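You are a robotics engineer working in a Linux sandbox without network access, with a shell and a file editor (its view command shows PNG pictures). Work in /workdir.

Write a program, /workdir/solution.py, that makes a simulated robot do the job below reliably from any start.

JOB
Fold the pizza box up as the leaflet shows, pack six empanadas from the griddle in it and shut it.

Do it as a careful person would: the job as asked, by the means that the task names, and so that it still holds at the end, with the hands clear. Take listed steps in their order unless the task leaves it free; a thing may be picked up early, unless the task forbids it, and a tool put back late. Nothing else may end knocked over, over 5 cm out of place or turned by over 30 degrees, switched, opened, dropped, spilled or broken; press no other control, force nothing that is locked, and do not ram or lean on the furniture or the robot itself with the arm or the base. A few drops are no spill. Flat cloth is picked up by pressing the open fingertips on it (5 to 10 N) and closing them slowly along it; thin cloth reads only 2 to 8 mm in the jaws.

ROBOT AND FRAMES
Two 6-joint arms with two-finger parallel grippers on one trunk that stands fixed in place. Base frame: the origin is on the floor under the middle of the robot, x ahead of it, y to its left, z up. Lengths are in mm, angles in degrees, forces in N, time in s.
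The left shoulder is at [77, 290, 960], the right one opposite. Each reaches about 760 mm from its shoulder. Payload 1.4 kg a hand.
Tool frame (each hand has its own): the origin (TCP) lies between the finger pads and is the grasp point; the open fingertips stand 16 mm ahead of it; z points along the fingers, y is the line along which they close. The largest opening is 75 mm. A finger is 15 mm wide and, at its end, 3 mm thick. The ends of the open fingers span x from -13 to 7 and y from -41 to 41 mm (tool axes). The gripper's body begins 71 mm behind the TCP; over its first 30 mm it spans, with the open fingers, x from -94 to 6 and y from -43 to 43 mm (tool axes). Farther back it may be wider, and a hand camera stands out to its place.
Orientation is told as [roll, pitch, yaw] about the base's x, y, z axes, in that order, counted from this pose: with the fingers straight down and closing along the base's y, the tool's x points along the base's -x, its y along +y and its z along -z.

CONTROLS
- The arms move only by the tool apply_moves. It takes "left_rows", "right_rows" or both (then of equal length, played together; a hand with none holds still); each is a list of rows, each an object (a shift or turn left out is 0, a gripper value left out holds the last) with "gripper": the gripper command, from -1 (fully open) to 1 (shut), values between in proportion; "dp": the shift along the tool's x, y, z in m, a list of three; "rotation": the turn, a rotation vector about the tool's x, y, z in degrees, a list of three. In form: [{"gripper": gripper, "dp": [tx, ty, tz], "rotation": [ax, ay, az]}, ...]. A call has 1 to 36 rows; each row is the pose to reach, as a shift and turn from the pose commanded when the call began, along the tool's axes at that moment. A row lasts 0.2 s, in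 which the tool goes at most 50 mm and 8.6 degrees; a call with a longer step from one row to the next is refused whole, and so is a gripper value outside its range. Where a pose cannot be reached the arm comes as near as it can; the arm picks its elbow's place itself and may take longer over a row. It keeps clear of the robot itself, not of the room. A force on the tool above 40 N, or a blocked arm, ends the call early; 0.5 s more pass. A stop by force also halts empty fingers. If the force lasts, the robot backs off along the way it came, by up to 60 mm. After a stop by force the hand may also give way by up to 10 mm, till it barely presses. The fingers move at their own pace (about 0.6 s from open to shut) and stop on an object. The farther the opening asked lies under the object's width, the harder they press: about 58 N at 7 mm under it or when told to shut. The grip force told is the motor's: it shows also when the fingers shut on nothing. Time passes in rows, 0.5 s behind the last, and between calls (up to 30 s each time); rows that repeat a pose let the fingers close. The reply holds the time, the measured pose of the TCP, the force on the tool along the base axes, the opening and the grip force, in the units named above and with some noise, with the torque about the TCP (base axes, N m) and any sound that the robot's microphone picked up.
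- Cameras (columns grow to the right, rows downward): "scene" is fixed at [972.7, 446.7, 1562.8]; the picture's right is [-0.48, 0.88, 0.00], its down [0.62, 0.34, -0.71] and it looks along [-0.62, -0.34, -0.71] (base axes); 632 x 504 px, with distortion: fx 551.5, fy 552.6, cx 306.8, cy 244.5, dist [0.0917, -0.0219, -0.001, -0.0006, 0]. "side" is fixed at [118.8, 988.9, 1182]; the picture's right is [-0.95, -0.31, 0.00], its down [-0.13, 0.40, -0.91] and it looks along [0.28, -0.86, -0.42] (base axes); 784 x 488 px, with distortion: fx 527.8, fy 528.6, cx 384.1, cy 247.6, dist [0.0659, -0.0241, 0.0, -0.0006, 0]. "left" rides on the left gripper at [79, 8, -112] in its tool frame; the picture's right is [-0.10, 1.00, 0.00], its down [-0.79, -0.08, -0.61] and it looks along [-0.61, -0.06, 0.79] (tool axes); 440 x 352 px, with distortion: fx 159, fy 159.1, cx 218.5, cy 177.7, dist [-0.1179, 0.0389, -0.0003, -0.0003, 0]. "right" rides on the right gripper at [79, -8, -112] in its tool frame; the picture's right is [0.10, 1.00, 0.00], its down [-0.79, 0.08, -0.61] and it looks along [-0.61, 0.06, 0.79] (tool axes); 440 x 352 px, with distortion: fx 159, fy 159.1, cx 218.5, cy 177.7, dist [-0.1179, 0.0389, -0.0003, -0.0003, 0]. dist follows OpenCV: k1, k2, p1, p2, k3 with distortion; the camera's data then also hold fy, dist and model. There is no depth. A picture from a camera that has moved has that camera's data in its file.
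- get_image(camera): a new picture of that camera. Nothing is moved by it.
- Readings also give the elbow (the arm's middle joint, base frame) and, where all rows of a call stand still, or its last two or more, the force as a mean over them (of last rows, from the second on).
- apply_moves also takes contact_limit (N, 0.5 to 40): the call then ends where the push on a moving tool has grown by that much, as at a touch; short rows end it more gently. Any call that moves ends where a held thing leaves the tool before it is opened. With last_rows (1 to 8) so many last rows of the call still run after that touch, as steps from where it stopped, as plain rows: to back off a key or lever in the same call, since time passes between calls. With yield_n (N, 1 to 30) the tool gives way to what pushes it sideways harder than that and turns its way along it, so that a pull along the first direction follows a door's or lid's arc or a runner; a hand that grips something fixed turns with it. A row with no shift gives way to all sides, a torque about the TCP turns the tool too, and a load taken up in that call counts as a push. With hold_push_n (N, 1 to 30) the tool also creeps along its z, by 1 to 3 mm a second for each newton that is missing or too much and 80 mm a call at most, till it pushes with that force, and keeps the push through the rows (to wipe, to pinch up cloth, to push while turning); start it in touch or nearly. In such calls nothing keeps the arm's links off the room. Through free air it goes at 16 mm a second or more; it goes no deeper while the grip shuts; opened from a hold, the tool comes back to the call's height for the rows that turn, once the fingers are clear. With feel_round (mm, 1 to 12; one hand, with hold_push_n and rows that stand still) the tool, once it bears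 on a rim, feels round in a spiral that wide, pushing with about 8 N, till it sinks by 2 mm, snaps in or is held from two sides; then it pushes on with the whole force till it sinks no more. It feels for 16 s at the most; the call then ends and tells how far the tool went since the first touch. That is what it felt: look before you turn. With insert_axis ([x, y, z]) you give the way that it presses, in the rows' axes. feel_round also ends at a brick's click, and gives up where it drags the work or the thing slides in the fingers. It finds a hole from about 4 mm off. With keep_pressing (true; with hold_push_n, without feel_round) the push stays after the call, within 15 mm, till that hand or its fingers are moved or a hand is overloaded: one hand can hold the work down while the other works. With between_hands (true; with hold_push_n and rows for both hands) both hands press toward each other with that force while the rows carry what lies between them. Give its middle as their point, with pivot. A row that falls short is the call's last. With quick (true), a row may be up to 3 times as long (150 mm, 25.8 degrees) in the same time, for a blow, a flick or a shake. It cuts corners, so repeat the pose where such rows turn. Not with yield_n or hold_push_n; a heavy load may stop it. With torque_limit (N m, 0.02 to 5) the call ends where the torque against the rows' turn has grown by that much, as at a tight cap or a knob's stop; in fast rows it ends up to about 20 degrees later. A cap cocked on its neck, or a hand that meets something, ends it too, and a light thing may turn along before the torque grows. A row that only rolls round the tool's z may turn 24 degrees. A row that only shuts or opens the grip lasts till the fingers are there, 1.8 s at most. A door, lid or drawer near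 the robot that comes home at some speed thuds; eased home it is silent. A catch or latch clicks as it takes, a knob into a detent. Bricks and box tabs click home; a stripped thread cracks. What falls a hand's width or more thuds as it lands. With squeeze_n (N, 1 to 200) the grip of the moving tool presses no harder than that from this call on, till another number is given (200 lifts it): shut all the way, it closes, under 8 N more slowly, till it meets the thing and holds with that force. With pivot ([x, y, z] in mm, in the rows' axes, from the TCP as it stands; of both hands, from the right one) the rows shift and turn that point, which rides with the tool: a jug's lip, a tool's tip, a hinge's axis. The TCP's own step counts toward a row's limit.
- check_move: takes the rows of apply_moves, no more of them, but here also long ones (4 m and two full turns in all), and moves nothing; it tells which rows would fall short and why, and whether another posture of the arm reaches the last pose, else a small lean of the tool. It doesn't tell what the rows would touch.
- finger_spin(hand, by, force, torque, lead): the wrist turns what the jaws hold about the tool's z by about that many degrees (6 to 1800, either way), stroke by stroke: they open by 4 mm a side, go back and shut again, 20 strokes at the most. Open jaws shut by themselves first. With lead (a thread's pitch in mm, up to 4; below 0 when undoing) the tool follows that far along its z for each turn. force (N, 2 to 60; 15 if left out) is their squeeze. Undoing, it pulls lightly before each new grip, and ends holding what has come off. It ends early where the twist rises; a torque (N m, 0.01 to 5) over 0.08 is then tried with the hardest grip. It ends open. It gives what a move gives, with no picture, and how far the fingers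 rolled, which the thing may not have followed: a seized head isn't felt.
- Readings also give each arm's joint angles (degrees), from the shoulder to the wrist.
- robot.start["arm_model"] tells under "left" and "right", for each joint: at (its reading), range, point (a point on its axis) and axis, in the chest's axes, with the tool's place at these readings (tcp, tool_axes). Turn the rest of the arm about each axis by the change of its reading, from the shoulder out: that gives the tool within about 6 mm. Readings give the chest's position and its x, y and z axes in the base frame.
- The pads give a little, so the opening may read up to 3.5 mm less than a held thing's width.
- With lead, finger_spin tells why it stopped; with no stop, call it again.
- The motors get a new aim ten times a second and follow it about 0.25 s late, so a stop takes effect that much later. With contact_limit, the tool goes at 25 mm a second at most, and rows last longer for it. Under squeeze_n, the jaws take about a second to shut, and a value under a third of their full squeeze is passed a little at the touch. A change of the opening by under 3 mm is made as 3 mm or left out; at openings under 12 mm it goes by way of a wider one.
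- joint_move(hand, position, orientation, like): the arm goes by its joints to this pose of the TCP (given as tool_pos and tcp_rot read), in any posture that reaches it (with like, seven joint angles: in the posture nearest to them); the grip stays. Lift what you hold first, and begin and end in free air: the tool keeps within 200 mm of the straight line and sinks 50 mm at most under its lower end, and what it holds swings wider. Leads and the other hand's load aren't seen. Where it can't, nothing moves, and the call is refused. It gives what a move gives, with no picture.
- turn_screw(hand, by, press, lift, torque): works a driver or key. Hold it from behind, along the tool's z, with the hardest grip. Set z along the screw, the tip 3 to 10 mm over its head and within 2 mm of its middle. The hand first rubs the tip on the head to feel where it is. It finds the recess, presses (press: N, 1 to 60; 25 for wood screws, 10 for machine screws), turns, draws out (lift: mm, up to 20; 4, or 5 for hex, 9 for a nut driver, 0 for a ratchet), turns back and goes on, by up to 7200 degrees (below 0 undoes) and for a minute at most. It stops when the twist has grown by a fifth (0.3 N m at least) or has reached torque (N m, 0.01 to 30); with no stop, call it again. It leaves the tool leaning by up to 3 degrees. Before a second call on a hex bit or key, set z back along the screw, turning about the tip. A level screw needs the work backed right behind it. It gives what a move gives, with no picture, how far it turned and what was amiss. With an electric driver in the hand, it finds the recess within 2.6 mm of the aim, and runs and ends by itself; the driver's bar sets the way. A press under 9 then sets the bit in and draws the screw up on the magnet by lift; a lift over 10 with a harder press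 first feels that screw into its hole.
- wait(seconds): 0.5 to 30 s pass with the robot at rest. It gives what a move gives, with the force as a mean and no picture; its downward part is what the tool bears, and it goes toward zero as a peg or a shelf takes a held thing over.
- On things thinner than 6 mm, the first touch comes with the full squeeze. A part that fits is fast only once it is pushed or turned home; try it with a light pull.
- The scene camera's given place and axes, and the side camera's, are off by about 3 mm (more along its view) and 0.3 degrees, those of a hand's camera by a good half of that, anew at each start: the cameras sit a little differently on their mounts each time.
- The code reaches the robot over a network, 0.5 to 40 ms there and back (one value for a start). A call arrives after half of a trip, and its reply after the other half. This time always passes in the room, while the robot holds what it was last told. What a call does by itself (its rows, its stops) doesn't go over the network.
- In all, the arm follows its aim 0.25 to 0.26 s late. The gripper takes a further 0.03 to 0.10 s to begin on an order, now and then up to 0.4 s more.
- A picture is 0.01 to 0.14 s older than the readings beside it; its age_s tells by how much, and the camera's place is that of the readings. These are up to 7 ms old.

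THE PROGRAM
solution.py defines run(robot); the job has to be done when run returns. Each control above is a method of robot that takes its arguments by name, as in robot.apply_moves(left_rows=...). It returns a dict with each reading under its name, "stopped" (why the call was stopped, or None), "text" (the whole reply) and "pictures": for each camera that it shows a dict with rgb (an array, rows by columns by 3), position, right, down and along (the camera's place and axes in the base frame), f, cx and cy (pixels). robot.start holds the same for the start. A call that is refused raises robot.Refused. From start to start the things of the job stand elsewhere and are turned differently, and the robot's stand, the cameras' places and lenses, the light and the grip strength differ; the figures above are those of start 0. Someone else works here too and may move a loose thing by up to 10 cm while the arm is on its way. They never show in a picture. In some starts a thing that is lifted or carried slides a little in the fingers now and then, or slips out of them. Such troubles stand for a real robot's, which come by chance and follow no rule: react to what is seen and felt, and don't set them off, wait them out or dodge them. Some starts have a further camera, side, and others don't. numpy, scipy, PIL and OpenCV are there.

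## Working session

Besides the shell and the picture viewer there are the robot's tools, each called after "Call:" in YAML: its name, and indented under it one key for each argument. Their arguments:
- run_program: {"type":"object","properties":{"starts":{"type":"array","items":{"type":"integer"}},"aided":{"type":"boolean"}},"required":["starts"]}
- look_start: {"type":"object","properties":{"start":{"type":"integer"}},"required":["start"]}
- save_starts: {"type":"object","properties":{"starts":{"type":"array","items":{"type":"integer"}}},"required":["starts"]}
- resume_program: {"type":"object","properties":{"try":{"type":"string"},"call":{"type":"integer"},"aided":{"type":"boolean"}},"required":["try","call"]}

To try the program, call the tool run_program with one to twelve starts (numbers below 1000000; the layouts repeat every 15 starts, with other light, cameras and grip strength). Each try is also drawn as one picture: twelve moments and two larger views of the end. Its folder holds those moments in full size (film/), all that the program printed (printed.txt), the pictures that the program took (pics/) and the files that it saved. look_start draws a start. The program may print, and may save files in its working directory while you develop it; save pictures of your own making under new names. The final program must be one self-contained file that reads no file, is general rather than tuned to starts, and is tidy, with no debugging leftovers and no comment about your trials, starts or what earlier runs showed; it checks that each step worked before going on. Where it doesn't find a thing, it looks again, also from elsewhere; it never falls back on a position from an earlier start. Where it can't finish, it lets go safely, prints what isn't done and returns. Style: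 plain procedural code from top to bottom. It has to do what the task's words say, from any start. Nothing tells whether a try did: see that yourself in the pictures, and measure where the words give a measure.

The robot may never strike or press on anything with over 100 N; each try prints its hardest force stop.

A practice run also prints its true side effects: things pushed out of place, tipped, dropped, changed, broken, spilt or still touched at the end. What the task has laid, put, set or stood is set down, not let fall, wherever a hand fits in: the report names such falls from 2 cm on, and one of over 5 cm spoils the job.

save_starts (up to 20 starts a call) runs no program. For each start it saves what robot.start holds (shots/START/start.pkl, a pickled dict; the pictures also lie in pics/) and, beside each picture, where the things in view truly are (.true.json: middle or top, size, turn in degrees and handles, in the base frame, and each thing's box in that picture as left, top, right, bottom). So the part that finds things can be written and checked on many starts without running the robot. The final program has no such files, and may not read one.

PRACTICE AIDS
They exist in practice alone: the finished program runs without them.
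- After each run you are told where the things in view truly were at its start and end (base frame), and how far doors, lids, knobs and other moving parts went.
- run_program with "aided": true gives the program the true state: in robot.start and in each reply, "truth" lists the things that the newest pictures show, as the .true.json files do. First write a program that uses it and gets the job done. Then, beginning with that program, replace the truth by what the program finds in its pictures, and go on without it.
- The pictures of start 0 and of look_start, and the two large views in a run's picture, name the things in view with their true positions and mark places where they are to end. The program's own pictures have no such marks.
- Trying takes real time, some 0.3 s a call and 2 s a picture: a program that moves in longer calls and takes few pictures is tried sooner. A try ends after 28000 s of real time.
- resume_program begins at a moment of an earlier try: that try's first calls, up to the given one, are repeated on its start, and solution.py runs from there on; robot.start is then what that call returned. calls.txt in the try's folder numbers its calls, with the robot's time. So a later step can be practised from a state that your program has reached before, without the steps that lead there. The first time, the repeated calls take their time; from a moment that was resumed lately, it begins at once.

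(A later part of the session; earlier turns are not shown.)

View /workdir/dev/out/a.png

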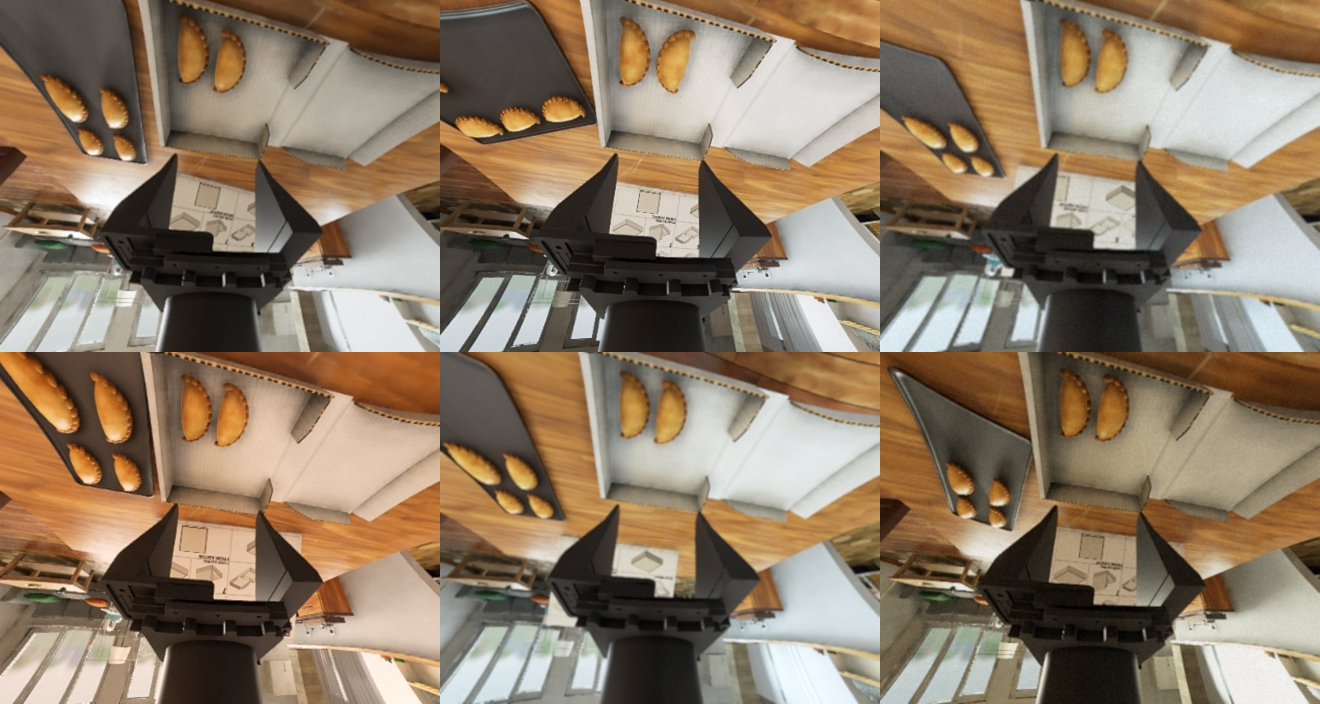

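```bash
cd /workdir; cat src/h_pack.py
```

```text
# ---------------------------------------------------------------- finding the empanadas

EMPANADA = np.array(  # its hull: the crimped rim and the dome, the straight side toward -y
    [(39 * cos(t), -15 + 37 * sin(t), z) for t in range(-9, 190, 9) for z in (11, 16)] +
    [(a * cos(t), -4 + b * sin(t), z) for a, b, z in ((38.5, 17.5, 13), (35, 15, 22), (24.5, 9, 29)) for t in range(0, 360, 15)])


def slopes(layer, half):
    """At each cell the direction in which the layer rises, fading where it rises by less than half."""
    gx, gy = (cv2.Sobel(layer, cv2.CV_32F, k, 1 - k) / 8 for k in (0, 1))
    return np.array([gx, gy]) / np.sqrt(gx * gx + gy * gy + half ** 2)


def spot_empanadas(shot, centre, reach, cell=2.5):
    """Match an empanada's golden outline all over this square. Returns score, x, y and heading of each match."""
    line, n = np.arange(-reach - 66, reach + 66.1, cell), int(60 / cell)
    grid = np.stack(np.meshgrid(line, line, indexing='ij'), -1) + centre[:2]
    rgb, shown = from_above(shot, 'rgb', 12, grid)
    shown = cv2.erode(shown.astype(np.float32), np.ones((5, 5)))
    gold = cv2.GaussianBlur(rgb[..., 0] - rgb[..., 2], None, 1.2 / cell)
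    fields, gold = shown * slopes(gold, 4 * cell), shown * np.clip((gold - 40) / 45, 0, 1)
    eye = camera_of(shot, S['x'])[0]
    slant = (centre[:2] - eye[:2]) / (eye[2] - S['x'][2] - 20)
    headings, scores = np.arange(0, 360, 6), []
    for heading in headings:
        points = EMPANADA @ rz(heading).T
        hull = cv2.convexHull(np.rint(((points[:, :2] + slant * (points[:, 2:] - 12)) / cell + n) * 16).astype(np.int32))
        inside = cv2.fillConvexPoly(np.zeros((2 * n + 1,) * 2, np.uint8), hull[:, 0, ::-1].copy(), 255, cv2.LINE_AA, 4)
        inside = cv2.GaussianBlur(inside.astype(np.float32), None, 1 / cell)
        kernels = slopes(inside, 90)
        match = sum(cv2.filter2D(field, -1, kernel) for field, kernel in zip(fields, kernels)) / np.hypot(*kernels).sum()
        gap = cell * cv2.distanceTransform((inside < 128).astype(np.uint8), cv2.DIST_L2, 5)
        ring = (abs(gap - 7) < 2.5).astype(np.float32)
        within, around = (cv2.filter2D(gold, -1, part / part.sum()) for part in (inside, ring))
        scores.append(match * np.maximum(0, within - 1.5 * around))
    scores, found = np.array(scores), []
    best = scores.max(0) * (abs(grid - centre[:2]).max(-1) <= reach)
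    while best.max() > .2:
        i, j = np.unravel_index(best.argmax(), best.shape)
        near = scores[:, i - 1:i + 2, j - 1:j + 2]
        weight = np.maximum(0, near - .92 * near.max()) * (cos(headings - headings[near[:, 1, 1].argmax()]) > .8)[:, None, None]
        x, y = np.tensordot(weight.sum(0), grid[i - 1:i + 2, j - 1:j + 2], 2) / weight.sum()
        heading = atan(weight.sum((1, 2)) @ sin(headings), weight.sum((1, 2)) @ cos(headings))
        found.append(vec(best[i, j], x, y, heading))
        best[np.linalg.norm((grid - (x, y)) @ rz(heading)[:2, :2] / (62, 36), axis=-1) < 1] = 0
    return found


def look_closely(e, view):
    """This empanada as seen from just above it, partly between the fingers. None if it is gone."""
    travel('right', view)
    shot = snap('right')
    shot['clear'][3:-3, 3:-3] = 1
    return next((other for other in spot_empanadas(shot, e[1:3], 40) if np.linalg.norm(other[1:3] - e[1:3]) < 15), None)


def empanadas_from(views, least=.3):
    """What the right hand sees from these places, each with the middle of the square to search."""
    found = []
    for view, centre, reach in views:
        travel('right', view)
        found += [e for e in spot_empanadas(snap('right'), centre, reach) if e[0] > least]
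    found.sort(key=lambda e: -e[0])
    return [e for i, e in enumerate(found) if all(np.linalg.norm(e[1:3] - better[1:3]) > 30 for better in found[:i])]


def views_over_griddle(y):
    for x, z, pitch, middle in ((350, 200, -3, 270), (470, 200, -20, 470), (560, 170, -36, 620)):
        views = [in_room((x - nearer, y, S['x'][2] + z), ori(0, 0, pitch), 75) for nearer in range(0, 201, 20)]
        yield next((view for view in views if reaches('right', view, spare=-4)), views[-1]), vec(middle, y), 220


def place_in_box(e):
    return to_box(vec(*e[1:3], S['x'][2]))[:2]


# ---------------------------------------------------------------- packing

SLOTS = [vec(u, v) for u in (-45, 45) for v in (-49, .5, 50)]
GRIP_HEIGHT, OVER_WALLS = 9, 66
OVER_BOX = at((-15, -10, 170), ori(5, 0, -17), 75)


def grip_for(e):
    """The fingertips' place in the box frame, the tool's heading and its pitch for taking this empanada."""
    P = vec(*place_in_box(e), GRIP_HEIGHT)

    def spare(heading, pitch):
        R = ori(heading, 0, pitch)
        camera = S['x'][:3] + box_frame()[1] @ (P + R @ (CAMERA - (0, 0, TIP)))
        return min(camera[0] - 180, *(room(joints_for('right', at(P + z * UP, R))[0]) for z in (0, OVER_WALLS)))

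    grips = [(heading, pitch) for pitch in (-30, -33, -22, -14, -6, 2, 9, 15) for heading in e[3] - S['x'][3] + vec(0, 180)]
    return (P, *max(grips, key=lambda grip: min(spare(*grip), 18)))


def within_reach(e):
    P, heading, pitch = grip_for(e)
    R = ori(heading, 0, pitch)
    return reaches('right', at(P, R), spare=12) and reaches('right', at(P + 100 * UP, R), spare=-4)


def draw_nearer(e, spots):
    """Lay the shut fingers lightly on the empanada's far side and draw it toward the nearest of these free spots."""
    shoulder = SHOULDER['right'][:2]
    goal = min(spots or [e[1:3] + 50 * unit(shoulder - e[1:3])], key=lambda spot: np.linalg.norm(spot - shoulder))
    pull = unit(goal - e[1:3])

    def raking(s, z, force=0):
        P = to_box(vec(*(e[1:3] + (s - 14) * pull), S['x'][2] + z))
        away = unit((P - to_box(SHOULDER['right'])) * (1, 1, 0))
        for effort in range(40, 141, 2):  # lean more and more, and then stay short
            R = leaning('right', P, min(62, effort), atan(away[1], away[0]) - 90)
            way = at(P - max(0, effort - 62) * away, R, 0, push=force * DOWN)
            if reaches('right', way, spare=12):
                return way
        raise Trouble('an empanada is out of reach')

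    path = np.linspace(0, min(130, np.linalg.norm(goal - e[1:3])), 6)
    travel('right', raking(0, 100), squeeze_n=200)
    move('right', raking(0, 50), raking(0, 36), raking(0, 30), raking(0, 27), raking(0, 26, 2), step=20)
    move('right', *[raking(s, 26, 2) for s in path], raking(path[-1] - 5, 45), raking(path[-1], 100), step=10)


def gap_beside(e, others):
    """The room for a finger between this empanada and its nearest neighbour."""
    apart = [abs((other[1:3] - e[1:3]) @ rz(e[3])[:2, :2]) for other in others if other is not e]
    return min([40] + [across - 43 for along, across in apart if along < 55])


def holding():
    return S['reply']['right_grasp_force'] > .9


def close_gently():
    """Close to just under the empanada's width, short of a squeeze that would dent it. Asked for a
    little over 2 mm, the jaws take their shortest step and do not press on at its end."""
    def jaws(width):
        call('apply_moves', right_rows=[dict(gripper=1 - width / 37.5)])
        return opening('right')

    for start in (46.6, 46.5, 46.3, 46, 45.6, 45.1, 44.5, 43.8, 43, 42.2):
        width = jaws(jaws(start) - 2.2)
        if -3.6 < width - start < -2:
            jaws(width - 2.2)
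            dwell(.5)
            if S['reply']['right_grasp_force'] > 1.9:
                return
        jaws(52)
    raise Trouble('the jaws found no empanada')


def carry_to(P, R):
    """Lift the empanada just over the walls, take it to this place and set it down."""
    here = at(tip_of('right'), box_frame()[1].T @ true_pose('right', *read_pose('right'))[1])
    rise = GRIP_HEIGHT + OVER_WALLS - here['tip'][2]
    move('right', *[dict(here, tip=here['tip'] + share * rise * UP) for share in (.05, .2, 1)], step=20, carry_on=holding)
    travel('right', at(P + OVER_WALLS * UP, R), carry_on=holding)
    move('right', at(P + 8 * UP, R), at(P + 3 * UP, R), at(P, R), step=12, carry_on=holding)
    move('right', *[at(P, R, 52)] * 3, at(P + 100 * UP, R, 52), step=15)


def pack_one(e, slot, w):
    """Go down to the empanada, looking again on the way, and put it in the slot. False if it is gone."""
    P, heading, pitch = grip_for(e)
    travel('right', at(P + 100 * UP, ori(heading, 0, pitch), w), squeeze_n=200)
    trail = np.zeros(3)
    for height in (OVER_WALLS, 36):
        view = at(P + height * UP - trail, ori(heading, 0, pitch), w)
        e = look_closely(e, view)
        if e is None:
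            return False
        trail = tip_of('right') - view['tip']
        P, heading = vec(*place_in_box(e), GRIP_HEIGHT), heading + (e[3] - S['x'][3] - heading + 90) % 180 - 90
    R = ori(heading, 0, pitch)
    move('right', *[at(P + height * UP - trail, R, w) for height in (30, 20, 10, 4, 0)])
    close_gently()
    while pitch > -30 and (pitch > -10 and slot[0] > 0 or not reaches('right', at((*slot, 75), ori(0, 0, pitch)), spare=15)):
        pitch -= 2
    try:
        carry_to(vec(slot[0] - pitch / 12, slot[1], GRIP_HEIGHT), ori(0, 0, pitch))
    except Trouble:
        if holding():
            take_aim('right', *read_pose('right'))
            carry_to(P, R)
        raise
    return True


def in_slot(e, slot):
    return (abs(place_in_box(e) - slot) < (17, 15)).all() and abs(sin(e[3] - S['x'][3])) < .45


def pack_place():
    return best_place(vec(388, 58, 3), vec(10, 15, 4), [(u, -120) for u in (-90, 0, 90)] + [(10, 515)])


def pack():
    """Fill the slots, the near column first. One that slipped inside the box is laid straight."""
    bring_to(pack_place(), (8, 10, 3))
    park('left')
    lying, tried, tidied, y = [], S['tried'], 0, -200
    for attempt in range(30):
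        look('right', [OVER_BOX], reach=14)
        packed = empanadas_from([(OVER_BOX, S['x'][:2], 75)])
        astray = [e for e in packed if not any(in_slot(e, slot) for slot in SLOTS)][:3 - tidied]
        if len(packed) >= 6 and not astray:
            return
        if not lying and not astray:
            lying = [e for e in empanadas_from(views_over_griddle(y), .37 - .006 * attempt) if abs(place_in_box(e)).max() > HALF]
            lying = sorted(lying[:6 - len(packed)], key=lambda e: e[1] + 400 * (gap_beside(e, lying) < 12) +
                           200 * sum(np.linalg.norm(e[1:3] - spot) < 20 for spot in tried) + 2000 * (not within_reach(e)))
            y = np.mean([e[2] for e in lying]) if lying else -200 + 90 * (-1) ** attempt
        if not lying and not astray:
            continue
        tidied += bool(astray)
        e, others = (astray[0], packed) if astray else (lying.pop(0), lying)
        taken = [place_in_box(other) for other in packed if other is not e]
        slot = max(SLOTS, key=lambda slot: min([1] + [(abs(p - slot) / (78, 40)).max() for p in taken]))
        try:
            if not astray and not within_reach(e):
                draw_nearer(e, [spot for spot in tried if abs(place_in_box(vec(0, *spot))).max() > HALF])
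                lying = []
                continue
            tried.append(e[1:3])
            if not pack_one(e, slot, np.clip(38 + gap_beside(e, others), 52, 62)):
                lying = []
        except Trouble:
            back_off()
            lying = []
    raise Trouble('not all six empanadas are in the box')
```

```bash
cd /workdir; ./lg 133_start92 "MARK fold_ears" XXXX 190 | head -120; cat dev/inbox.py; cat dev/ld.py
```

```text
MARK fold_ears 197
== fold_front 
>> look t362/433 box 397,183,7 err [-7.  3.  0.]  
== bring_to [393. 183.   8.] 
== crease_front 
== hold right -10 -127 36 50 16 
203 hold:1134 r[-12,-129,3] F[5,4,-17] w0/40 box=(404,180,742,7,0)
== nudge_left_side 
205 nudge_left_side:1241 l[-132,61,98] F[-2,1,2] w0/38 box=(404,180,741,7,0) LS=80
== grip_side 
208 grip_side:1251 l[100,73,19] F[8,-3,1] w2/25 box=(405,180,742,7,0) RS=91
209 crease_front:1264 l[96,48,99] F[16,-13,8] w3/27 box=(404,171,788,8,27) LFE=87 FW=27 BW=-3 WT=1 RS=92 RFE=88
210 crease_front:1265 box=(404,170,788,8,27)
211 crease_front:1267 l[97,68,53] F[0,0,0] w2/24 box=(403,180,761,8,11) FW=11 RFE=87
212 crease_front:1268 r[-12,-129,92] F[4,3,1] w0/40 box=(403,179,761,7,11)
213 crease_front:1269 l[101,71,22] F[0,0,-1] w2/24 box=(406,178,743,7,1) BW=-1 RS=91
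214 pin_box:1275 l[95,68,14] F[-1,0,-18] w2/57 box=(404,176,741,7,0) FW=10 BW=0 RS=92
>> look t402/501 box 398,176,7 err [-5. -0.  0.]  
== raise_front 
222 raise_front:1290 r[-31,-201,7] F[2,1,-2] w0/40 
223 raise_front:1291 r[-26,-167,70] F[-1,2,2] w0/41 FW=39 WT=9 IW=8
224 raise_front:1294 r[-27,-145,85] F[-1,3,4] w0/40 box=(403,177,741,7,0) FW=56 WT=8 IW=7 RFE=89
225 raise_front:1294 r[-29,-125,93] F[2,4,3] w0/40 FW=70
226 raise_front:1294 r[-32,-110,89][-32,-99,99] F[2,5,-2] w15/0 LFE=89 FW=87 WT=7 IW=6 RFE=90
== roll_front 
227 roll_front:1321 r[-35,-106,76][-35,-89,94] F[6,7,-4] w25/0 LFE=91 FW=90 WT=12 IW=10
228 roll_front:1321 r[-35,-104,67][-35,-79,92] F[6,6,-5] w35/0 box=(402,177,741,7,0) LFE=93 WT=20 IW=13
229 roll_front:1321 r[-35,-103,57][-35,-72,87] F[4,5,-5] w44/1 LFE=94 WT=30
230 roll_front:1321 r[-33,-106,46][-34,-66,82] F[4,5,-4] w53/1 LFE=96 WT=41
231 roll_front:1321 r[-34,-107,36][-34,-58,71] F[4,3,-8] w60/1 WT=44 IW=30
232 roll_front:1321 r[-33,-112,24][-32,-59,54] F[8,7,-8] w60/1 LS=82 LFE=95 WT=40 IW=59
== pinch_front 
233 pinch_front:1304 r[-38,-100,29][-39,-54,30] F[-1,1,-4] w46/2 LS=84 LFE=90 FW=89 WT=32 IW=97
234 pinch_front:1308 r[-38,-98,29][-38,-61,28] F[0,5,-6] w37/6 LS=85 LFE=92 FW=90 WT=33 IW=105
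235 pinch_front:1308 r[-36,-100,32][-36,-66,31] F[-3,-1,-10] w34/1 box=(402,178,742,7,0) LFE=91 WT=35 IW=106 row2 LEFT
238 pinch_front:1308 r[-38,-98,30][-38,-66,29] F[-1,1,-10] w32/3 LS=86
239 pinch_front:1308 r[-35,-100,31][-36,-72,30] F[-1,0,-13] w28/6 box=(402,178,742,7,0) WT=36 IW=113 RFE=92 row2 LEFT
242 pinch_front:1308 r[-37,-98,29][-37,-71,28] F[0,2,-12] w28/5 
243 pinch_front:1310 r[-35,-100,9][-35,-72,8] F[1,5,-15] w27/2 box=(402,178,742,7,0) LS=87 LFE=90 WT=39 IW=119 RFE=90 row6 40N
!! pinch_front row6 40N
!! roll_front row6 40N
!! fold_front row6 40N
== back_off 
== fold_front 
>> look t458/592 box 394,197,7 err [-6.  3. -0.] WT 0(21) IW 0(70) 
== bring_to [393. 183.   8.] 
== grip_side 
258 grip_side:1251 l[101,73,21] F[-5,1,0] w2/25 box=(403,195,742,7,0) RS=91 RFE=88
259 pin_box:1275 l[98,71,15] F[-10,2,-18] w2/57 box=(402,195,742,7,0) RS=92 RFE=89
== raise_front 
261 raise_front:1290 r[-32,-197,22] F[0,1,0] w0/43 
262 raise_front:1291 r[-25,-157,81] F[0,1,3] w0/44 
263 raise_front:1294 r[-29,-133,95] F[-1,0,3] w0/42 
264 raise_front:1294 r[-33,-121,95] F[1,2,2] w0/42 
265 raise_front:1294 r[-34,-112,84][-34,-101,95] F[4,4,-1] w15/0 
== roll_front 
266 roll_front:1321 r[-36,-105,75][-37,-88,92] F[5,4,-3] w25/0 FW=53 IW=74
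267 roll_front:1321 r[-35,-105,64][-35,-80,88] F[3,3,-3] w35/0 FW=50 WT=25 IW=88
268 roll_front:1321 r[-34,-101,63][-34,-70,94] F[4,3,-7] w44/0 LFE=96 FW=56 IW=87
269 roll_front:1321 r[-31,-98,61][-32,-60,98] F[7,5,-10] w52/0 LS=81 LFE=103 FW=60
270 roll_front:1321 r[-30,-94,54][-32,-48,92] F[9,6,-14] w60/0 LS=92 LFE=112 FW=64 WT=28 IW=93
!! roll_front the finger is not on the inner wall
!! fold_front the finger is not on the inner wall
== back_off 
== fold_front 
>> look t511/668 box 396,198,7 err [-7.  2.  0.] WT 0(21) IW 0(70) 
== bring_to [393. 183.   8.] 
== grip_side 
285 grip_side:1251 l[101,73,23] F[2,-1,-1] w2/25 box=(405,196,741,7,0) RS=91 RFE=88
286 pin_box:1275 l[96,72,16] F[-7,1,-19] w2/57 box=(405,196,742,7,0) RS=92 RFE=89
== raise_front 
288 raise_front:1290 r[-32,-196,21] F[0,0,2] w0/40 
289 raise_front:1291 r[-25,-157,81] F[0,1,3] w0/40 
290 raise_front:1294 r[-31,-135,96] F[4,3,2] w0/40 
291 raise_front:1294 r[-32,-120,98] F[5,4,0] w0/41 box=(404,196,741,7,0)
292 raise_front:1294 r[-33,-112,83][-33,-102,93] F[6,6,-1] w15/0 
== roll_front 
293 roll_front:1321 r[-37,-105,72][-37,-87,89] F[4,4,-2] w25/0 FW=56 WT=22 IW=75
294 roll_front:1321 r[-36,-105,64][-36,-80,88] F[4,4,-4] w35/0 LFE=89 FW=53 WT=25 IW=86
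295 roll_front:1321 r[-34,-100,63][-34,-69,94] F[6,4,-6] w44/0 LFE=97 FW=59
296 roll_front:1321 r[-27,-97,61][-28,-60,98] F[2,2,-9] w52/0 LS=81 LFE=104 FW=64
297 roll_front:1321 r[-27,-92,55][-29,-46,93] F[5,2,-12] w60/0 LS=92 LFE=115 FW=69 WT=28 IW=90
!! roll_front the finger is not on the inner wall
!! fold_front the finger is not on the inner wall
== back_off 
== fold_front 
>> look t566/745 box 399,198,7 err [-7.  0.  0.] WT 0(21) IW 0(70) 
== bring_to [393. 183.   8.] 
== grip_side 
316 grip_side:1251 l[100,72,21] F[2,-1,0] w2/25 box=(406,199,742,7,0) RS=91 RFE=88
317 pin_box:1275 l[96,72,15] F[-5,1,-18] w2/57 box=(406,199,741,7,0) RS=92 RFE=89
== raise_front 
319 raise_front:1290 r[-32,-197,22] F[1,1,0] w0/44 
320 raise_front:1291 r[-25,-157,82] F[1,2,2] w0/44 
321 raise_front:1294 r[-30,-134,95] F[-1,1,4] w0/44 
322 raise_front:1294 r[-34,-120,95] F[2,2,2] w0/44 
323 raise_front:1294 r[-34,-111,84][-34,-101,95] F[6,5,-1] w15/0 
== roll_front 
324 roll_front:1321 r[-37,-105,71][-37,-87,89] F[4,3,0] w25/0 FW=54 WT=22 IW=75
325 roll_front:1321 r[-35,-106,63][-35,-81,87] F[2,2,-2] w35/0 LFE=89 FW=51 WT=25 IW=87
326 roll_front:1321 r[-34,-103,62][-34,-72,93] F[5,5,-6] w44/0 LFE=92 FW=54
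327 roll_front:1321 r[-29,-98,61][-30,-60,98] F[4,2,-9] w52/0 LS=81 LFE=102 FW=61
328 roll_front:1321 r[-29,-93,55][-30,-46,92] F[6,2,-12] w60/0 LS=92 LFE=113 FW=66 WT=28 IW=92
!! roll_front the finger is not on the inner wall
!! fold_front the finger is not on the inner wall
!!!! the finger is not on the inner wall
>> END t596/789 box 399,198,7 err [-7. -1.  0.] LS 79(92) RS 80(92) LFE 87(113) RFE 85(89) FW 50(66) WT 0(28) IW 0(92) 
import sys; sys.path.insert(0,'/workdir/dev')
from ld import *
def over_box(run):
    for d,s,get in shots(run,'right'):
        S.update(x=s['x'].copy(),reply=s['reply'])
        if np.linalg.norm(tip_of('right')-OVER_BOX['tip'])<15 and s['x'][CREASE['lid flap']]>30:
            T=[t for t in s['T'] if t['name']=='empanada' and abs(to_box(vec(*t['centre']))[:2]).max()<100]
            yield d,s,get,T
if __name__=='__main__':
    last=None; ims=[]
    for d,s,get,T in over_box(sys.argv[1]):
        if last==(d,len(T)) or not T: continue
        last=(d,len(T)); sh=get(); f=spot_empanadas(sh,S['x'][:2],75)
        print(d,s['n'],len(T),' '.join('%.2f'%e[0] for e in f))
        if len(T)==2: ims.append(sh['picture']['rgb'][...,::-1])
    ims=ims[:6]+[ims[0]*0]*(6-len(ims[:6]))
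    cv2.imwrite('/workdir/dev/out/a.png',np.vstack([np.hstack(ims[:3]),np.hstack(ims[3:])]))
import sys,glob,pickle; sys.path.insert(0,'/workdir')
import main
from main import *
np.set_printoptions(precision=1,suppress=True,linewidth=200)
def shots(run,name=None):
    for d in sorted(glob.glob('/workdir/runs/%s*/'%run)):
        L=pickle.load(open(d+'shots.pkl','rb')); F=sorted(glob.glob(d+'pics/*.png'),key=lambda f:int(f.split('/')[-1].split('_')[0]))[-len(L):]
        for s,f in zip(L,F):
            f=[f]; assert f[0].endswith(s['name']+'.png')
            if name and s['name']!=name: continue
            def get(s=s,f=f):
                S.update(x=s['x'].copy(),cov=s['cov'].copy(),reply=s['reply'])
                return shot_of(s['name'],dict(s['pic'],rgb=cv2.imread(f[0])[...,::-1]))
            yield d.split('/')[-2],s,get
```

```bash
cd /workdir; cat src/f_front.py; ./lg 133_start79 "== raise_front" "== level_wall_top" 170 | head -60
```

```text
# ---------------------------------------------------------------- the ears

FINGERS = np.array([[x, y * np.interp(s, [0, 16, 71], [3, 7, 22]) * (1 if x > 0 else .6), -s]
                    for s in np.linspace(0, 66, 23) for y in (-1, 1)
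                    for x in (6, np.interp(s, [0, 16, 44, 66], [-6, -20, -50, -94]))])


def hold(hand, u, v, lean, heading, force, w=0):
    """Press the card onto the table at this spot. Returns the way that lets go again."""
    R = leaning(hand, (u, v, 3), lean, heading)
    P = vec(u, v, 3 + 6 * abs(R[2, 0]) + (w / 2 + 1) * abs(R[2, 1]))
    travel(hand, at((u, v, 95), R, w), squeeze_n=200)
    move(hand, *landing(at(P - 2 * UP, R, w)), *[at(P - 2 * UP, R, w, push=share * force * DOWN) for share in (.25, .6, 1)])
    return [at(P, R, w), at((u, v, 95), R, w)]


def sweep_ear(hand, side, end, R, top):
    """Push an ear round with the shut fingers, from outside the box to far inside."""
    wall, fold = (angle(SIDE_NAME[side] + part) for part in (' side', EAR_NAME[end]))
    up, inward, along = vec(side * cos(wall), 0, sin(wall)), vec(-side * sin(wall), 0, cos(wall)), vec(0, end, 0)

    def behind(t, gap, force=0):
        ear, outer = cos(t) * along + sin(t) * inward, sin(t) * along - cos(t) * inward
        away, P = unit(outer * [1, 1, 0]), 22 * up + np.interp(t, [40, 110], [46, 38]) * ear
        for s in range(-25, 70):
            high, far, out = np.array([up, ear, outer]) @ (P + s * away + FINGERS @ R.T).T
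            if not ((high > 0) & (high < 51) & (far > 0) & (far < 61) & (out < 1.5)).any():
                break
        return at(vec(side * HALF, end * 98.2, 1.5) + P + (s + gap) * away, R, 0, push=-force * outer)

    start, last = behind(fold, 12), behind(65, 8)
    travel(hand, at(start['tip'] + 70 * UP, R, 0), squeeze_n=200)
    move(hand, start)
    move(hand, *[behind(t, np.interp(t, [50, 100], [-7, 0]), 2) for t in np.linspace(fold, top, 18)])
    dwell(3)
    move(hand, *[behind(t, 2) for t in (120, 100, 80)], last, at(last['tip'] + 70 * UP, R, 0))


def fold_ear(hand, side, end, R, top, enough, holding):
    """Fold one ear in while the other hand holds the box down."""
    name, holder, release = SIDE_NAME[side] + EAR_NAME[end], HANDS[hand == 'left'], None
    views = [view_of((side * 88, end * 112, 45), R, 0)]
    for attempt in range(8):
        look(hand, views, likely_folds(name, 120), 14)
        if angle(name) >= enough - 2 * attempt:
            if release:
                move(holder, *release, step=20)
            return
        S['worked'].add(name)
        try:
            release = release or hold(holder, *holding)
            sweep_ear(hand, side, end, R, min(175, top + 6 * attempt))
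        except Trouble:
            back_off()
            release = None
    raise Trouble('the %s does not stay in' % name)


SIDE_NAME, EAR_NAME = {1: 'right', -1: 'left'}, {1: ' back ear', -1: ' front ear'}


def work_place(end):
    """A pose at which both hands can work on the box's back end (1) or front end (-1)."""
    zone = [(135, v) for v in range(-160, 161, 40)] + ([(-135, 165)] if end > 0 else [(u, -235) for u in (-30, 0, 30)])
    return best_place(vec(394, 207, 6), vec(10, 12, 3), zone)


def to_work_place():
    bring_to(work_place(1), (7, 10, 2.5))
    travel('left', at((0, 260, 150), ori(), 0))
    calibrate('right', views_from_front())


def fold_ears():
    travel('right', at((-20, -220, 110), ori(30, 0, -10), 0))
    fold_ear('left', 1, 1, leaning('left', (100, 135, 30), 14, 0), 168, 89, (0, -140, 28, 45, 20))
    fold_ear('left', -1, 1, ori(75), 158, 89, (0, -140, 28, 45, 20))
    if abs(work_place(-1) - work_place(1))[1] > 25:
        park('right')
        bring_to(work_place(-1), (7, 10, 2.5))
        travel('left', at((0, 100, 130), ori(), 0))
        travel('right', at((-20, -220, 110), ori(30, 0, -10), 0))
    travel('right', at((-60, -210, 100), leaning('right', (-60, -185, 3), 25, 90), 0))
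    fold_ear('left', 1, -1, leaning('left', (100, -135, 30), 24, -70), 148, 84, (-66, -188, 25, 90, 14))
    travel('left', at((10, 80, 130), ori(), 75))
    fold_ear('right', -1, -1, leaning('right', (-100, -130, 30), 10, -30), 148, 84, (10, 55, 12, 0, 20, 75))


# ---------------------------------------------------------------- the front wall

FRONT = ['front wall', 'wall top', 'inner wall', 'left front ear', 'right front ear', 'left side', 'right side']
WORK_U = -30  # where along the front wall the right hand works


def front(inward, z, u=WORK_U):
    return vec(u, inward - HALF, z)


def facing(roll):
    return ori(0, roll, -33)


def toward(fold):
    """The direction in which a front panel at this fold is pushed on."""
    return vec(0, sin(fold), cos(fold))


def on_inner_wall(wall, over, r):
    """A point on the inner wall's outer face, with the front wall at wall and the rest bent by over."""
    top, inner = wall + min(over, 90), wall + over
    return front(-51.2 * cos(wall) - 6.6 * cos(top) - r * cos(inner) - 3.5 * sin(inner),
                 1.5 + 51.2 * sin(wall) + 6.6 * sin(top) + r * sin(inner) - 3.5 * cos(inner))


def nudge_left_side():
    """Push the left side in, so that it stands as upright as its crease lets it."""
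    f = SIDES[-1]
    R = rolled(f, 0)
    travel('left', at(spot(f, 30, 90), R, 0))
    move('left', at(spot(f, 30, 35), R, 0), at(on_flap(f, 102, 36) + 3 * f['out'], R, 0, push=-2 * f['out']),
         at(spot(f, 30, 35), R, 0), at(spot(f, 30, 100), R, 0), step=10)


SIDE_GRIP, ACROSS_SIDE = vec(HALF, 72, 20), ry(-1) @ ori(-90)


def grip_side():
    travel('left', at((0, 90, 125), ori(-30), 30))
    travel('left', at(SIDE_GRIP + 75 * UP, ACROSS_SIDE, 50), squeeze_n=25)
    move('left', at(SIDE_GRIP, ACROSS_SIDE, 50), *[at(SIDE_GRIP, ACROSS_SIDE, 3, ask=0)] * 5)
    if not in_jaws('left'):
        raise Trouble('the side wall is not in the jaws')


def crease_front():
    """The right hand holds the front wall down while the left tips the box up by its right side."""
    release = hold('right', -10, -127, 36, 50, 16)
    nudge_left_side()
    grip_side()
    hinge = vec(0, -HALF, 1.5)
    ways = [at(hinge + rx(t) @ (SIDE_GRIP - hinge), ry(-t / 6) @ rx(.8 * t) @ ACROSS_SIDE, 3, ask=0, push=min(3, t / 4) * UP)
            for t in np.linspace(0, 30, 9)]
    move('left', *ways, carry_on=lambda: in_jaws('left'))
    dwell(4)
    ways = [dict(way, push=0 * UP) for way in ways]
    move('left', *ways[:2:-1], carry_on=lambda: in_jaws('left'))
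    move('right', *release, step=20)
    move('left', *ways[2::-1], carry_on=lambda: in_jaws('left'))


def pin_box():
    """Press the gripped side down, so that the box stays put. Returns the way that lets go again."""
    P, R = SIDE_GRIP, ACROSS_SIDE
    move('left', at(P, R, 3, ask=0, push=10 * DOWN), at(P, ry(-3) @ R, 3, ask=0, push=20 * DOWN), squeeze_n=200)
    if not in_jaws('left'):
        raise Trouble('the side wall slipped from the jaws')
    return [at(P, R, 3, ask=0), *[at(P, R, 40)] * 3, at(P + 90 * UP, R, 40)]


def raise_front():
    """Get a finger under the front and stand it up."""
    fold, R, low = np.clip(angle('front wall'), 8, 20), facing(45), 6
    believe(CREASE['front wall'], 50, 10)

    def under(t):
        return front(-108 * cos(t) + 7.7, max(low, 108 * sin(t) - 12.7))

    travel('right', at(front(-128, 70), R, 0), squeeze_n=60)
    move('right', at(front(-128, low + 2), R, 0), at(under(fold), R, 0), step=12)
    move('right', *[at(under(t), R, 0, push=toward(t) * min(3, (t - fold) / 4)) for t in np.linspace(fold, 45, 6)], step=8)
    S['lag'] = np.zeros(6)
    for wall, w in ((58, 0), (72, 0), (88, 15)):
        press_on('right', at(on_inner_wall(wall, 10, 35), R, w, 1, push=3 * toward(wall + 10)), step=8)


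def astride(w, z, roll, down, inward=5):
    """The inner fingertip at height z, the other finger against the outside of the front wall."""
    return at(front(w * cos(roll) - 2.5, z), facing(roll), w, 1, push=down * DOWN, other=(0, inward, 0))


def pinch_front():
    """Take the level inner wall down and against the front wall. False if it catches on the way."""
    move('right', astride(50, 49, 15, 7, 2), astride(46, 43, 0, 8, 4), step=6, turn=4)
    if tip_of('right', 1)[2] > 48:
        return False
    for w, z, down in ((39, 36, 8), (33, 30, 9), (29, 24, 10)):
        move('right', astride(w, z, -3, down), step=6)
    for down in (13, 17, 21, 24):
        move('right', astride(29, 6, -3, down), step=6)
        if tip_of('right', 1)[2] < 10:
            break
    move('right', astride(29, 6, -3, 3), *[dict(astride(10, 6, 0, 0, 3), ask=0)] * 6, squeeze_n=200, step=8)
    return opening('right') < 12


def roll_front():
    """Bend the upper part of the front over the ears and down inside. The right hand keeps it pinched."""
    for over, r, roll, w in ((20, 35, 45, 25), (32, 37, 45, 35), (42, 38, 44, 44), (52, 39, 42, 53), (70, 41, 36, 60), (90, 41, 30, 60)):
        way = at(on_inner_wall(90, over, r), facing(roll), w, 1, push=5 * toward(90 + over))
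        if abs(press_on('right', way, .4, step=8)[2]) > 15:
            raise Trouble('the finger is not on the inner wall')
    if not pinch_front():
        raise Trouble('the inner wall did not go down')
    p, R = read_pose('right')
    take_aim('right', p + 3 * DOWN, R)
    believe([CREASE[name] for name in FRONT], (90, 65, 115, 90, 90, 89, 89), (1, 7, 7, 1, 1, 1, 1))


def bear_down(P, R, forces):
    """Press the left fingertips down ever harder, as far as the arm's own limit lets them."""
    grip = S['aim']['right']
    try:
        move('left', *[at(P, R, 0, push=force * DOWN) for force in forces], carry_on=lambda: False)
    except Trouble:
        take_aim('right', *grip)
        take_aim('left', *aim_at('left', at(tip_of('left'), R, 0, push=3 * DOWN), 0)[:2])


def seat_tabs():
    """The right hand's jaws guide the inner wall, by one gap after another, while the left presses on its top."""
    A = rx(-8) @ ry(5) @ ori(70)
    travel('left', at((70, 0, 130), A, 0), squeeze_n=200)
    for inward in (7, 10, 4, 7):
        look('left', [at(front(inward, 100, 84), A, 0)], reach=14)
        move('left', *landing(at(front(inward, 57, 84), A, 0, push=3 * DOWN)))
        P = vec(*tip_of('left')[:2], 55)
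        for gap in (10.3, 9.5, 11.1, 8.8, 12, 20):
            set_jaws('right', 20)
            set_jaws('right', gap)
            bear_down(P, A, (6, 10, 14, 18, 22, 24, 24, 24))
            move('left', at(P, A, 0, push=DOWN))
            if S['clicks'] >= 2:
                set_jaws('right', 26)
                move('left', at(P + 30 * UP, A, 0), at((70, 20, 130), A, 0), step=25)
                move('right', at(tip_of('right') + 90 * UP, facing(0), 30), step=15)
                return
        set_jaws('right', 0)
        move('left', at(P + 40 * UP, A, 0), step=15)
    raise Trouble('the tabs did not click home')


def fold_front():
    """Crease the front wall, stand it up, roll its upper part over the ears and press the tabs home."""
    bent = angle('front wall') > 30
    S['clicks'] *= bent
    S['unsure'] = carried_by('front wall') if bent else []
    travel('right', at((-20, -200, 110 + 30 * bent), ori(30, 0, -20), 0))
    travel('left', at((0, 100, 120), ori(-45), 0))
    look('left', [at((0, 150, 115), ori(-90), 0)], reach=14)
    bring_to(work_place(-1), (20, 25, 7))
    if angle('front wall') < 6:
        crease_front()
    else:
        grip_side()
    release = pin_box()
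    if not bent:
        look('right', [at(front(-70, 105), facing(20), 0)], {'front wall': (0, 25)}, 10)
        if angle('front wall') < 6:
            raise Trouble('the front wall lies flat')
    raise_front()
    roll_front()
    S['unsure'] = []
    move('left', *release)
    seat_tabs()
    S['locked'] = FRONT
    believe([CREASE[name] for name in FRONT], 90, 1)


def level_wall_top():
    """The tabs click before the front wall's top lies level, so press it the rest of the way."""
    R = rx(-8) @ ori(-80)
    over = at(front(7, 100, 0), R, 0)
    park('right')
    look('left', [over], reach=14)
    move('left', *landing(at(front(7, 56, 0), R, 0, push=3 * DOWN)))
    P = tip_of('left')
    bear_down(P, R, np.r_[8, 16, 22, np.linspace(26, 32, 7), [32] * 18])
    move('left', at(P, R, 0), over, step=15)
== raise_front 
246 raise_front:1290 r[-28,-204,8] F[1,1,-2] w0/43 
247 raise_front:1291 r[-25,-170,71] F[2,4,2] w0/42 FW=37 WT=10 RFE=88 IW=8
248 raise_front:1294 r[-27,-146,86] F[-1,3,3] w0/42 box=(376,166,741,19,0) FW=57 WT=8 RFE=89 IW=7
249 raise_front:1294 r[-29,-124,92] F[2,3,3] w0/42 FW=72
250 raise_front:1294 r[-33,-110,86][-33,-99,97] F[4,3,-2] w15/0 LFE=89 FW=89 WT=7 RFE=90 IW=6
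== roll_front 
251 roll_front:1321 r[-35,-108,74][-35,-91,92] F[5,6,-3] w25/0 LFE=91 FW=90 WT=13 IW=10
252 roll_front:1321 r[-35,-106,65][-35,-81,89] F[4,6,-4] w35/1 LFE=93 WT=23 IW=13
253 roll_front:1321 r[-35,-106,55][-35,-74,86] F[5,5,-5] w44/0 LFE=94 FW=91 WT=34
254 roll_front:1321 r[-34,-108,46][-34,-68,81] F[7,5,-6] w53/0 LFE=96 FW=90 WT=44
255 roll_front:1321 r[-34,-109,33][-33,-60,68] F[7,4,-6] w60/1 LFE=98 WT=62 IW=15
256 roll_front:1321 r[-28,-109,27][-27,-57,57] F[4,3,-6] w60/1 LS=86 WT=66 IW=28
== pinch_front 
257 pinch_front:1304 r[-32,-100,34][-32,-52,35] F[2,6,-4] w47/2 LS=87 LFE=94 WT=67 IW=56
258 pinch_front:1308 r[-30,-101,36][-31,-62,34] F[3,7,-7] w39/3 box=(375,167,742,19,0) LFE=93 WT=68 IW=65 row2 LEFT
261 pinch_front:1308 r[-32,-99,34][-33,-60,33] F[3,7,-7] w39/3 
262 pinch_front:1308 r[-31,-101,32][-31,-68,30] F[1,6,-9] w34/3 box=(375,167,742,19,0) LFE=92 WT=67 IW=76 row2 LEFT
265 pinch_front:1308 r[-33,-99,30][-33,-66,28] F[2,5,-8] w34/3 
266 pinch_front:1308 r[-29,-102,28][-29,-71,27] F[0,4,-11] w30/1 box=(375,167,742,19,0) IW=84 row2 LEFT
269 pinch_front:1308 r[-32,-99,23][-33,-70,22] F[1,4,-9] w29/3 
270 pinch_front:1310 r[-37,-100,8][-37,-70,7] F[4,6,-15] w29/2 IW=91
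271 pinch_front:1313 r[-35,-97,10][-35,-88,10] F[2,1,-3] w8/36 box=(374,169,741,19,0) LFE=90 WT=65 IW=115
273 fold_front:1384 l[82,74,107][122,74,107] F[1,-1,2] w40/0 box=(374,169,742,19,0)
== seat_tabs 
>> look t493/666 box 371,167,19 err [-3. -2.  0.]  
277 seat_tabs:1346 l[85,-94,57] F[1,-1,-3] w0/41 box=(374,170,742,19,0)
278 set_jaws:652 r[-31,-104,10][-31,-84,11] F[1,0,-1] w20/2 box=(374,169,742,19,0) RS=88 FW=89 WT=61 IW=106
279 set_jaws:652 r[-31,-102,10][-31,-92,11] F[1,1,-1] w10/3 box=(375,171,742,18,1) FW=90 WT=64 IW=115 row1 LEFT
282 set_jaws:652 r[-31,-102,10][-31,-92,10] F[1,1,-1] w10/3 
283 bear_down:1334 l[82,-90,50] F[-3,3,-23] w0/41 LS=89 RS=89 WT=80 IW=100 heard: click, click
284 seat_tabs:1352 l[84,-95,57] F[-2,1,-2] w0/41 
285 set_jaws:652 r[-31,-110,10][-31,-84,10] F[1,0,-1] w26/0 WT=79
286 seat_tabs:1355 l[73,17,129] F[-10,5,-1] w0/41 
287 seat_tabs:1356 r[-32,-114,95][-32,-84,95] F[3,3,3] w30/0 
MARK fold_front 287
>> look t516/697 box 373,167,18 err [-2. -4.  0.] WT 90(79) IW 90(100) BW 0(-3) 
291 level_wall_top:1396 l[0,-93,56] F[0,-1,-3] w0/41 
292 bear_down:1334 l[-4,-89,47] F[-1,1,-28] w0/41 WT=90 IW=89
293 level_wall_top:1399 l[0,-92,96] F[0,-1,2] w0/41 FW=89
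MARK level_wall_top 293
>> look t530/714 box 372,170,19 err [-3. -1.  1.] BW 0(-3) 
== bring_to [378.  59.   6.] 
== shove [378.  59.   6.] 
299 shove:900 l[101,60,27] F[0,0,0] w2/33 box=(376,171,742,18,1)
300 shove:903 l[62,-65,97][102,-74,96] F[0,-1,3] w40/0 box=(381,62,743,6,1) BW=-4
>> look t545/732 box 378,60,6 err [-3. -2.  0.] BW 0(-4) LID -1(3) 
>> look t550/737 box 378,60,6 err [-3. -2.  0.] BW 0(-4) LID -0(3) 
== crack 0 right lid wing 
310 crack:988 l[89,253,4][149,253,1] F[-2,1,-6] w60/0 
311 crack:990 l[89,252,0][138,252,-2] F[-5,0,-20] w49/15 
312 crack:998 l[87,253,2][113,253,18] F[-1,1,-17] w31/0 RW=12
313 crack:1000 l[78,253,69][153,253,69] F[7,-1,1] w75/0 box=(381,61,743,6,1)
>> look t563/753 box 377,59,6 err [-4. -2.  0.] BW 0(-4) LID -0(3) 
== crack 0 right lid wing 
319 crack:988 l[90,254,3][148,254,1] F[2,0,-6] w58/0 
320 crack:990 l[89,253,1][138,253,-3] F[-6,0,-20] w49/14 box=(382,62,743,6,1)
321 crack:998 l[88,254,2][121,255,22] F[-2,-1,-16] w39/3 box=(380,61,743,7,1) RW=43
322 crack:1000 l[79,254,69][154,254,70] F[12,-1,1] w75/0 box=(379,60,743,7,1) RW=18
>> look t576/766 box 375,58,7 err [-4. -2.  0.] BW 0(-4) LID -0(3) 
```

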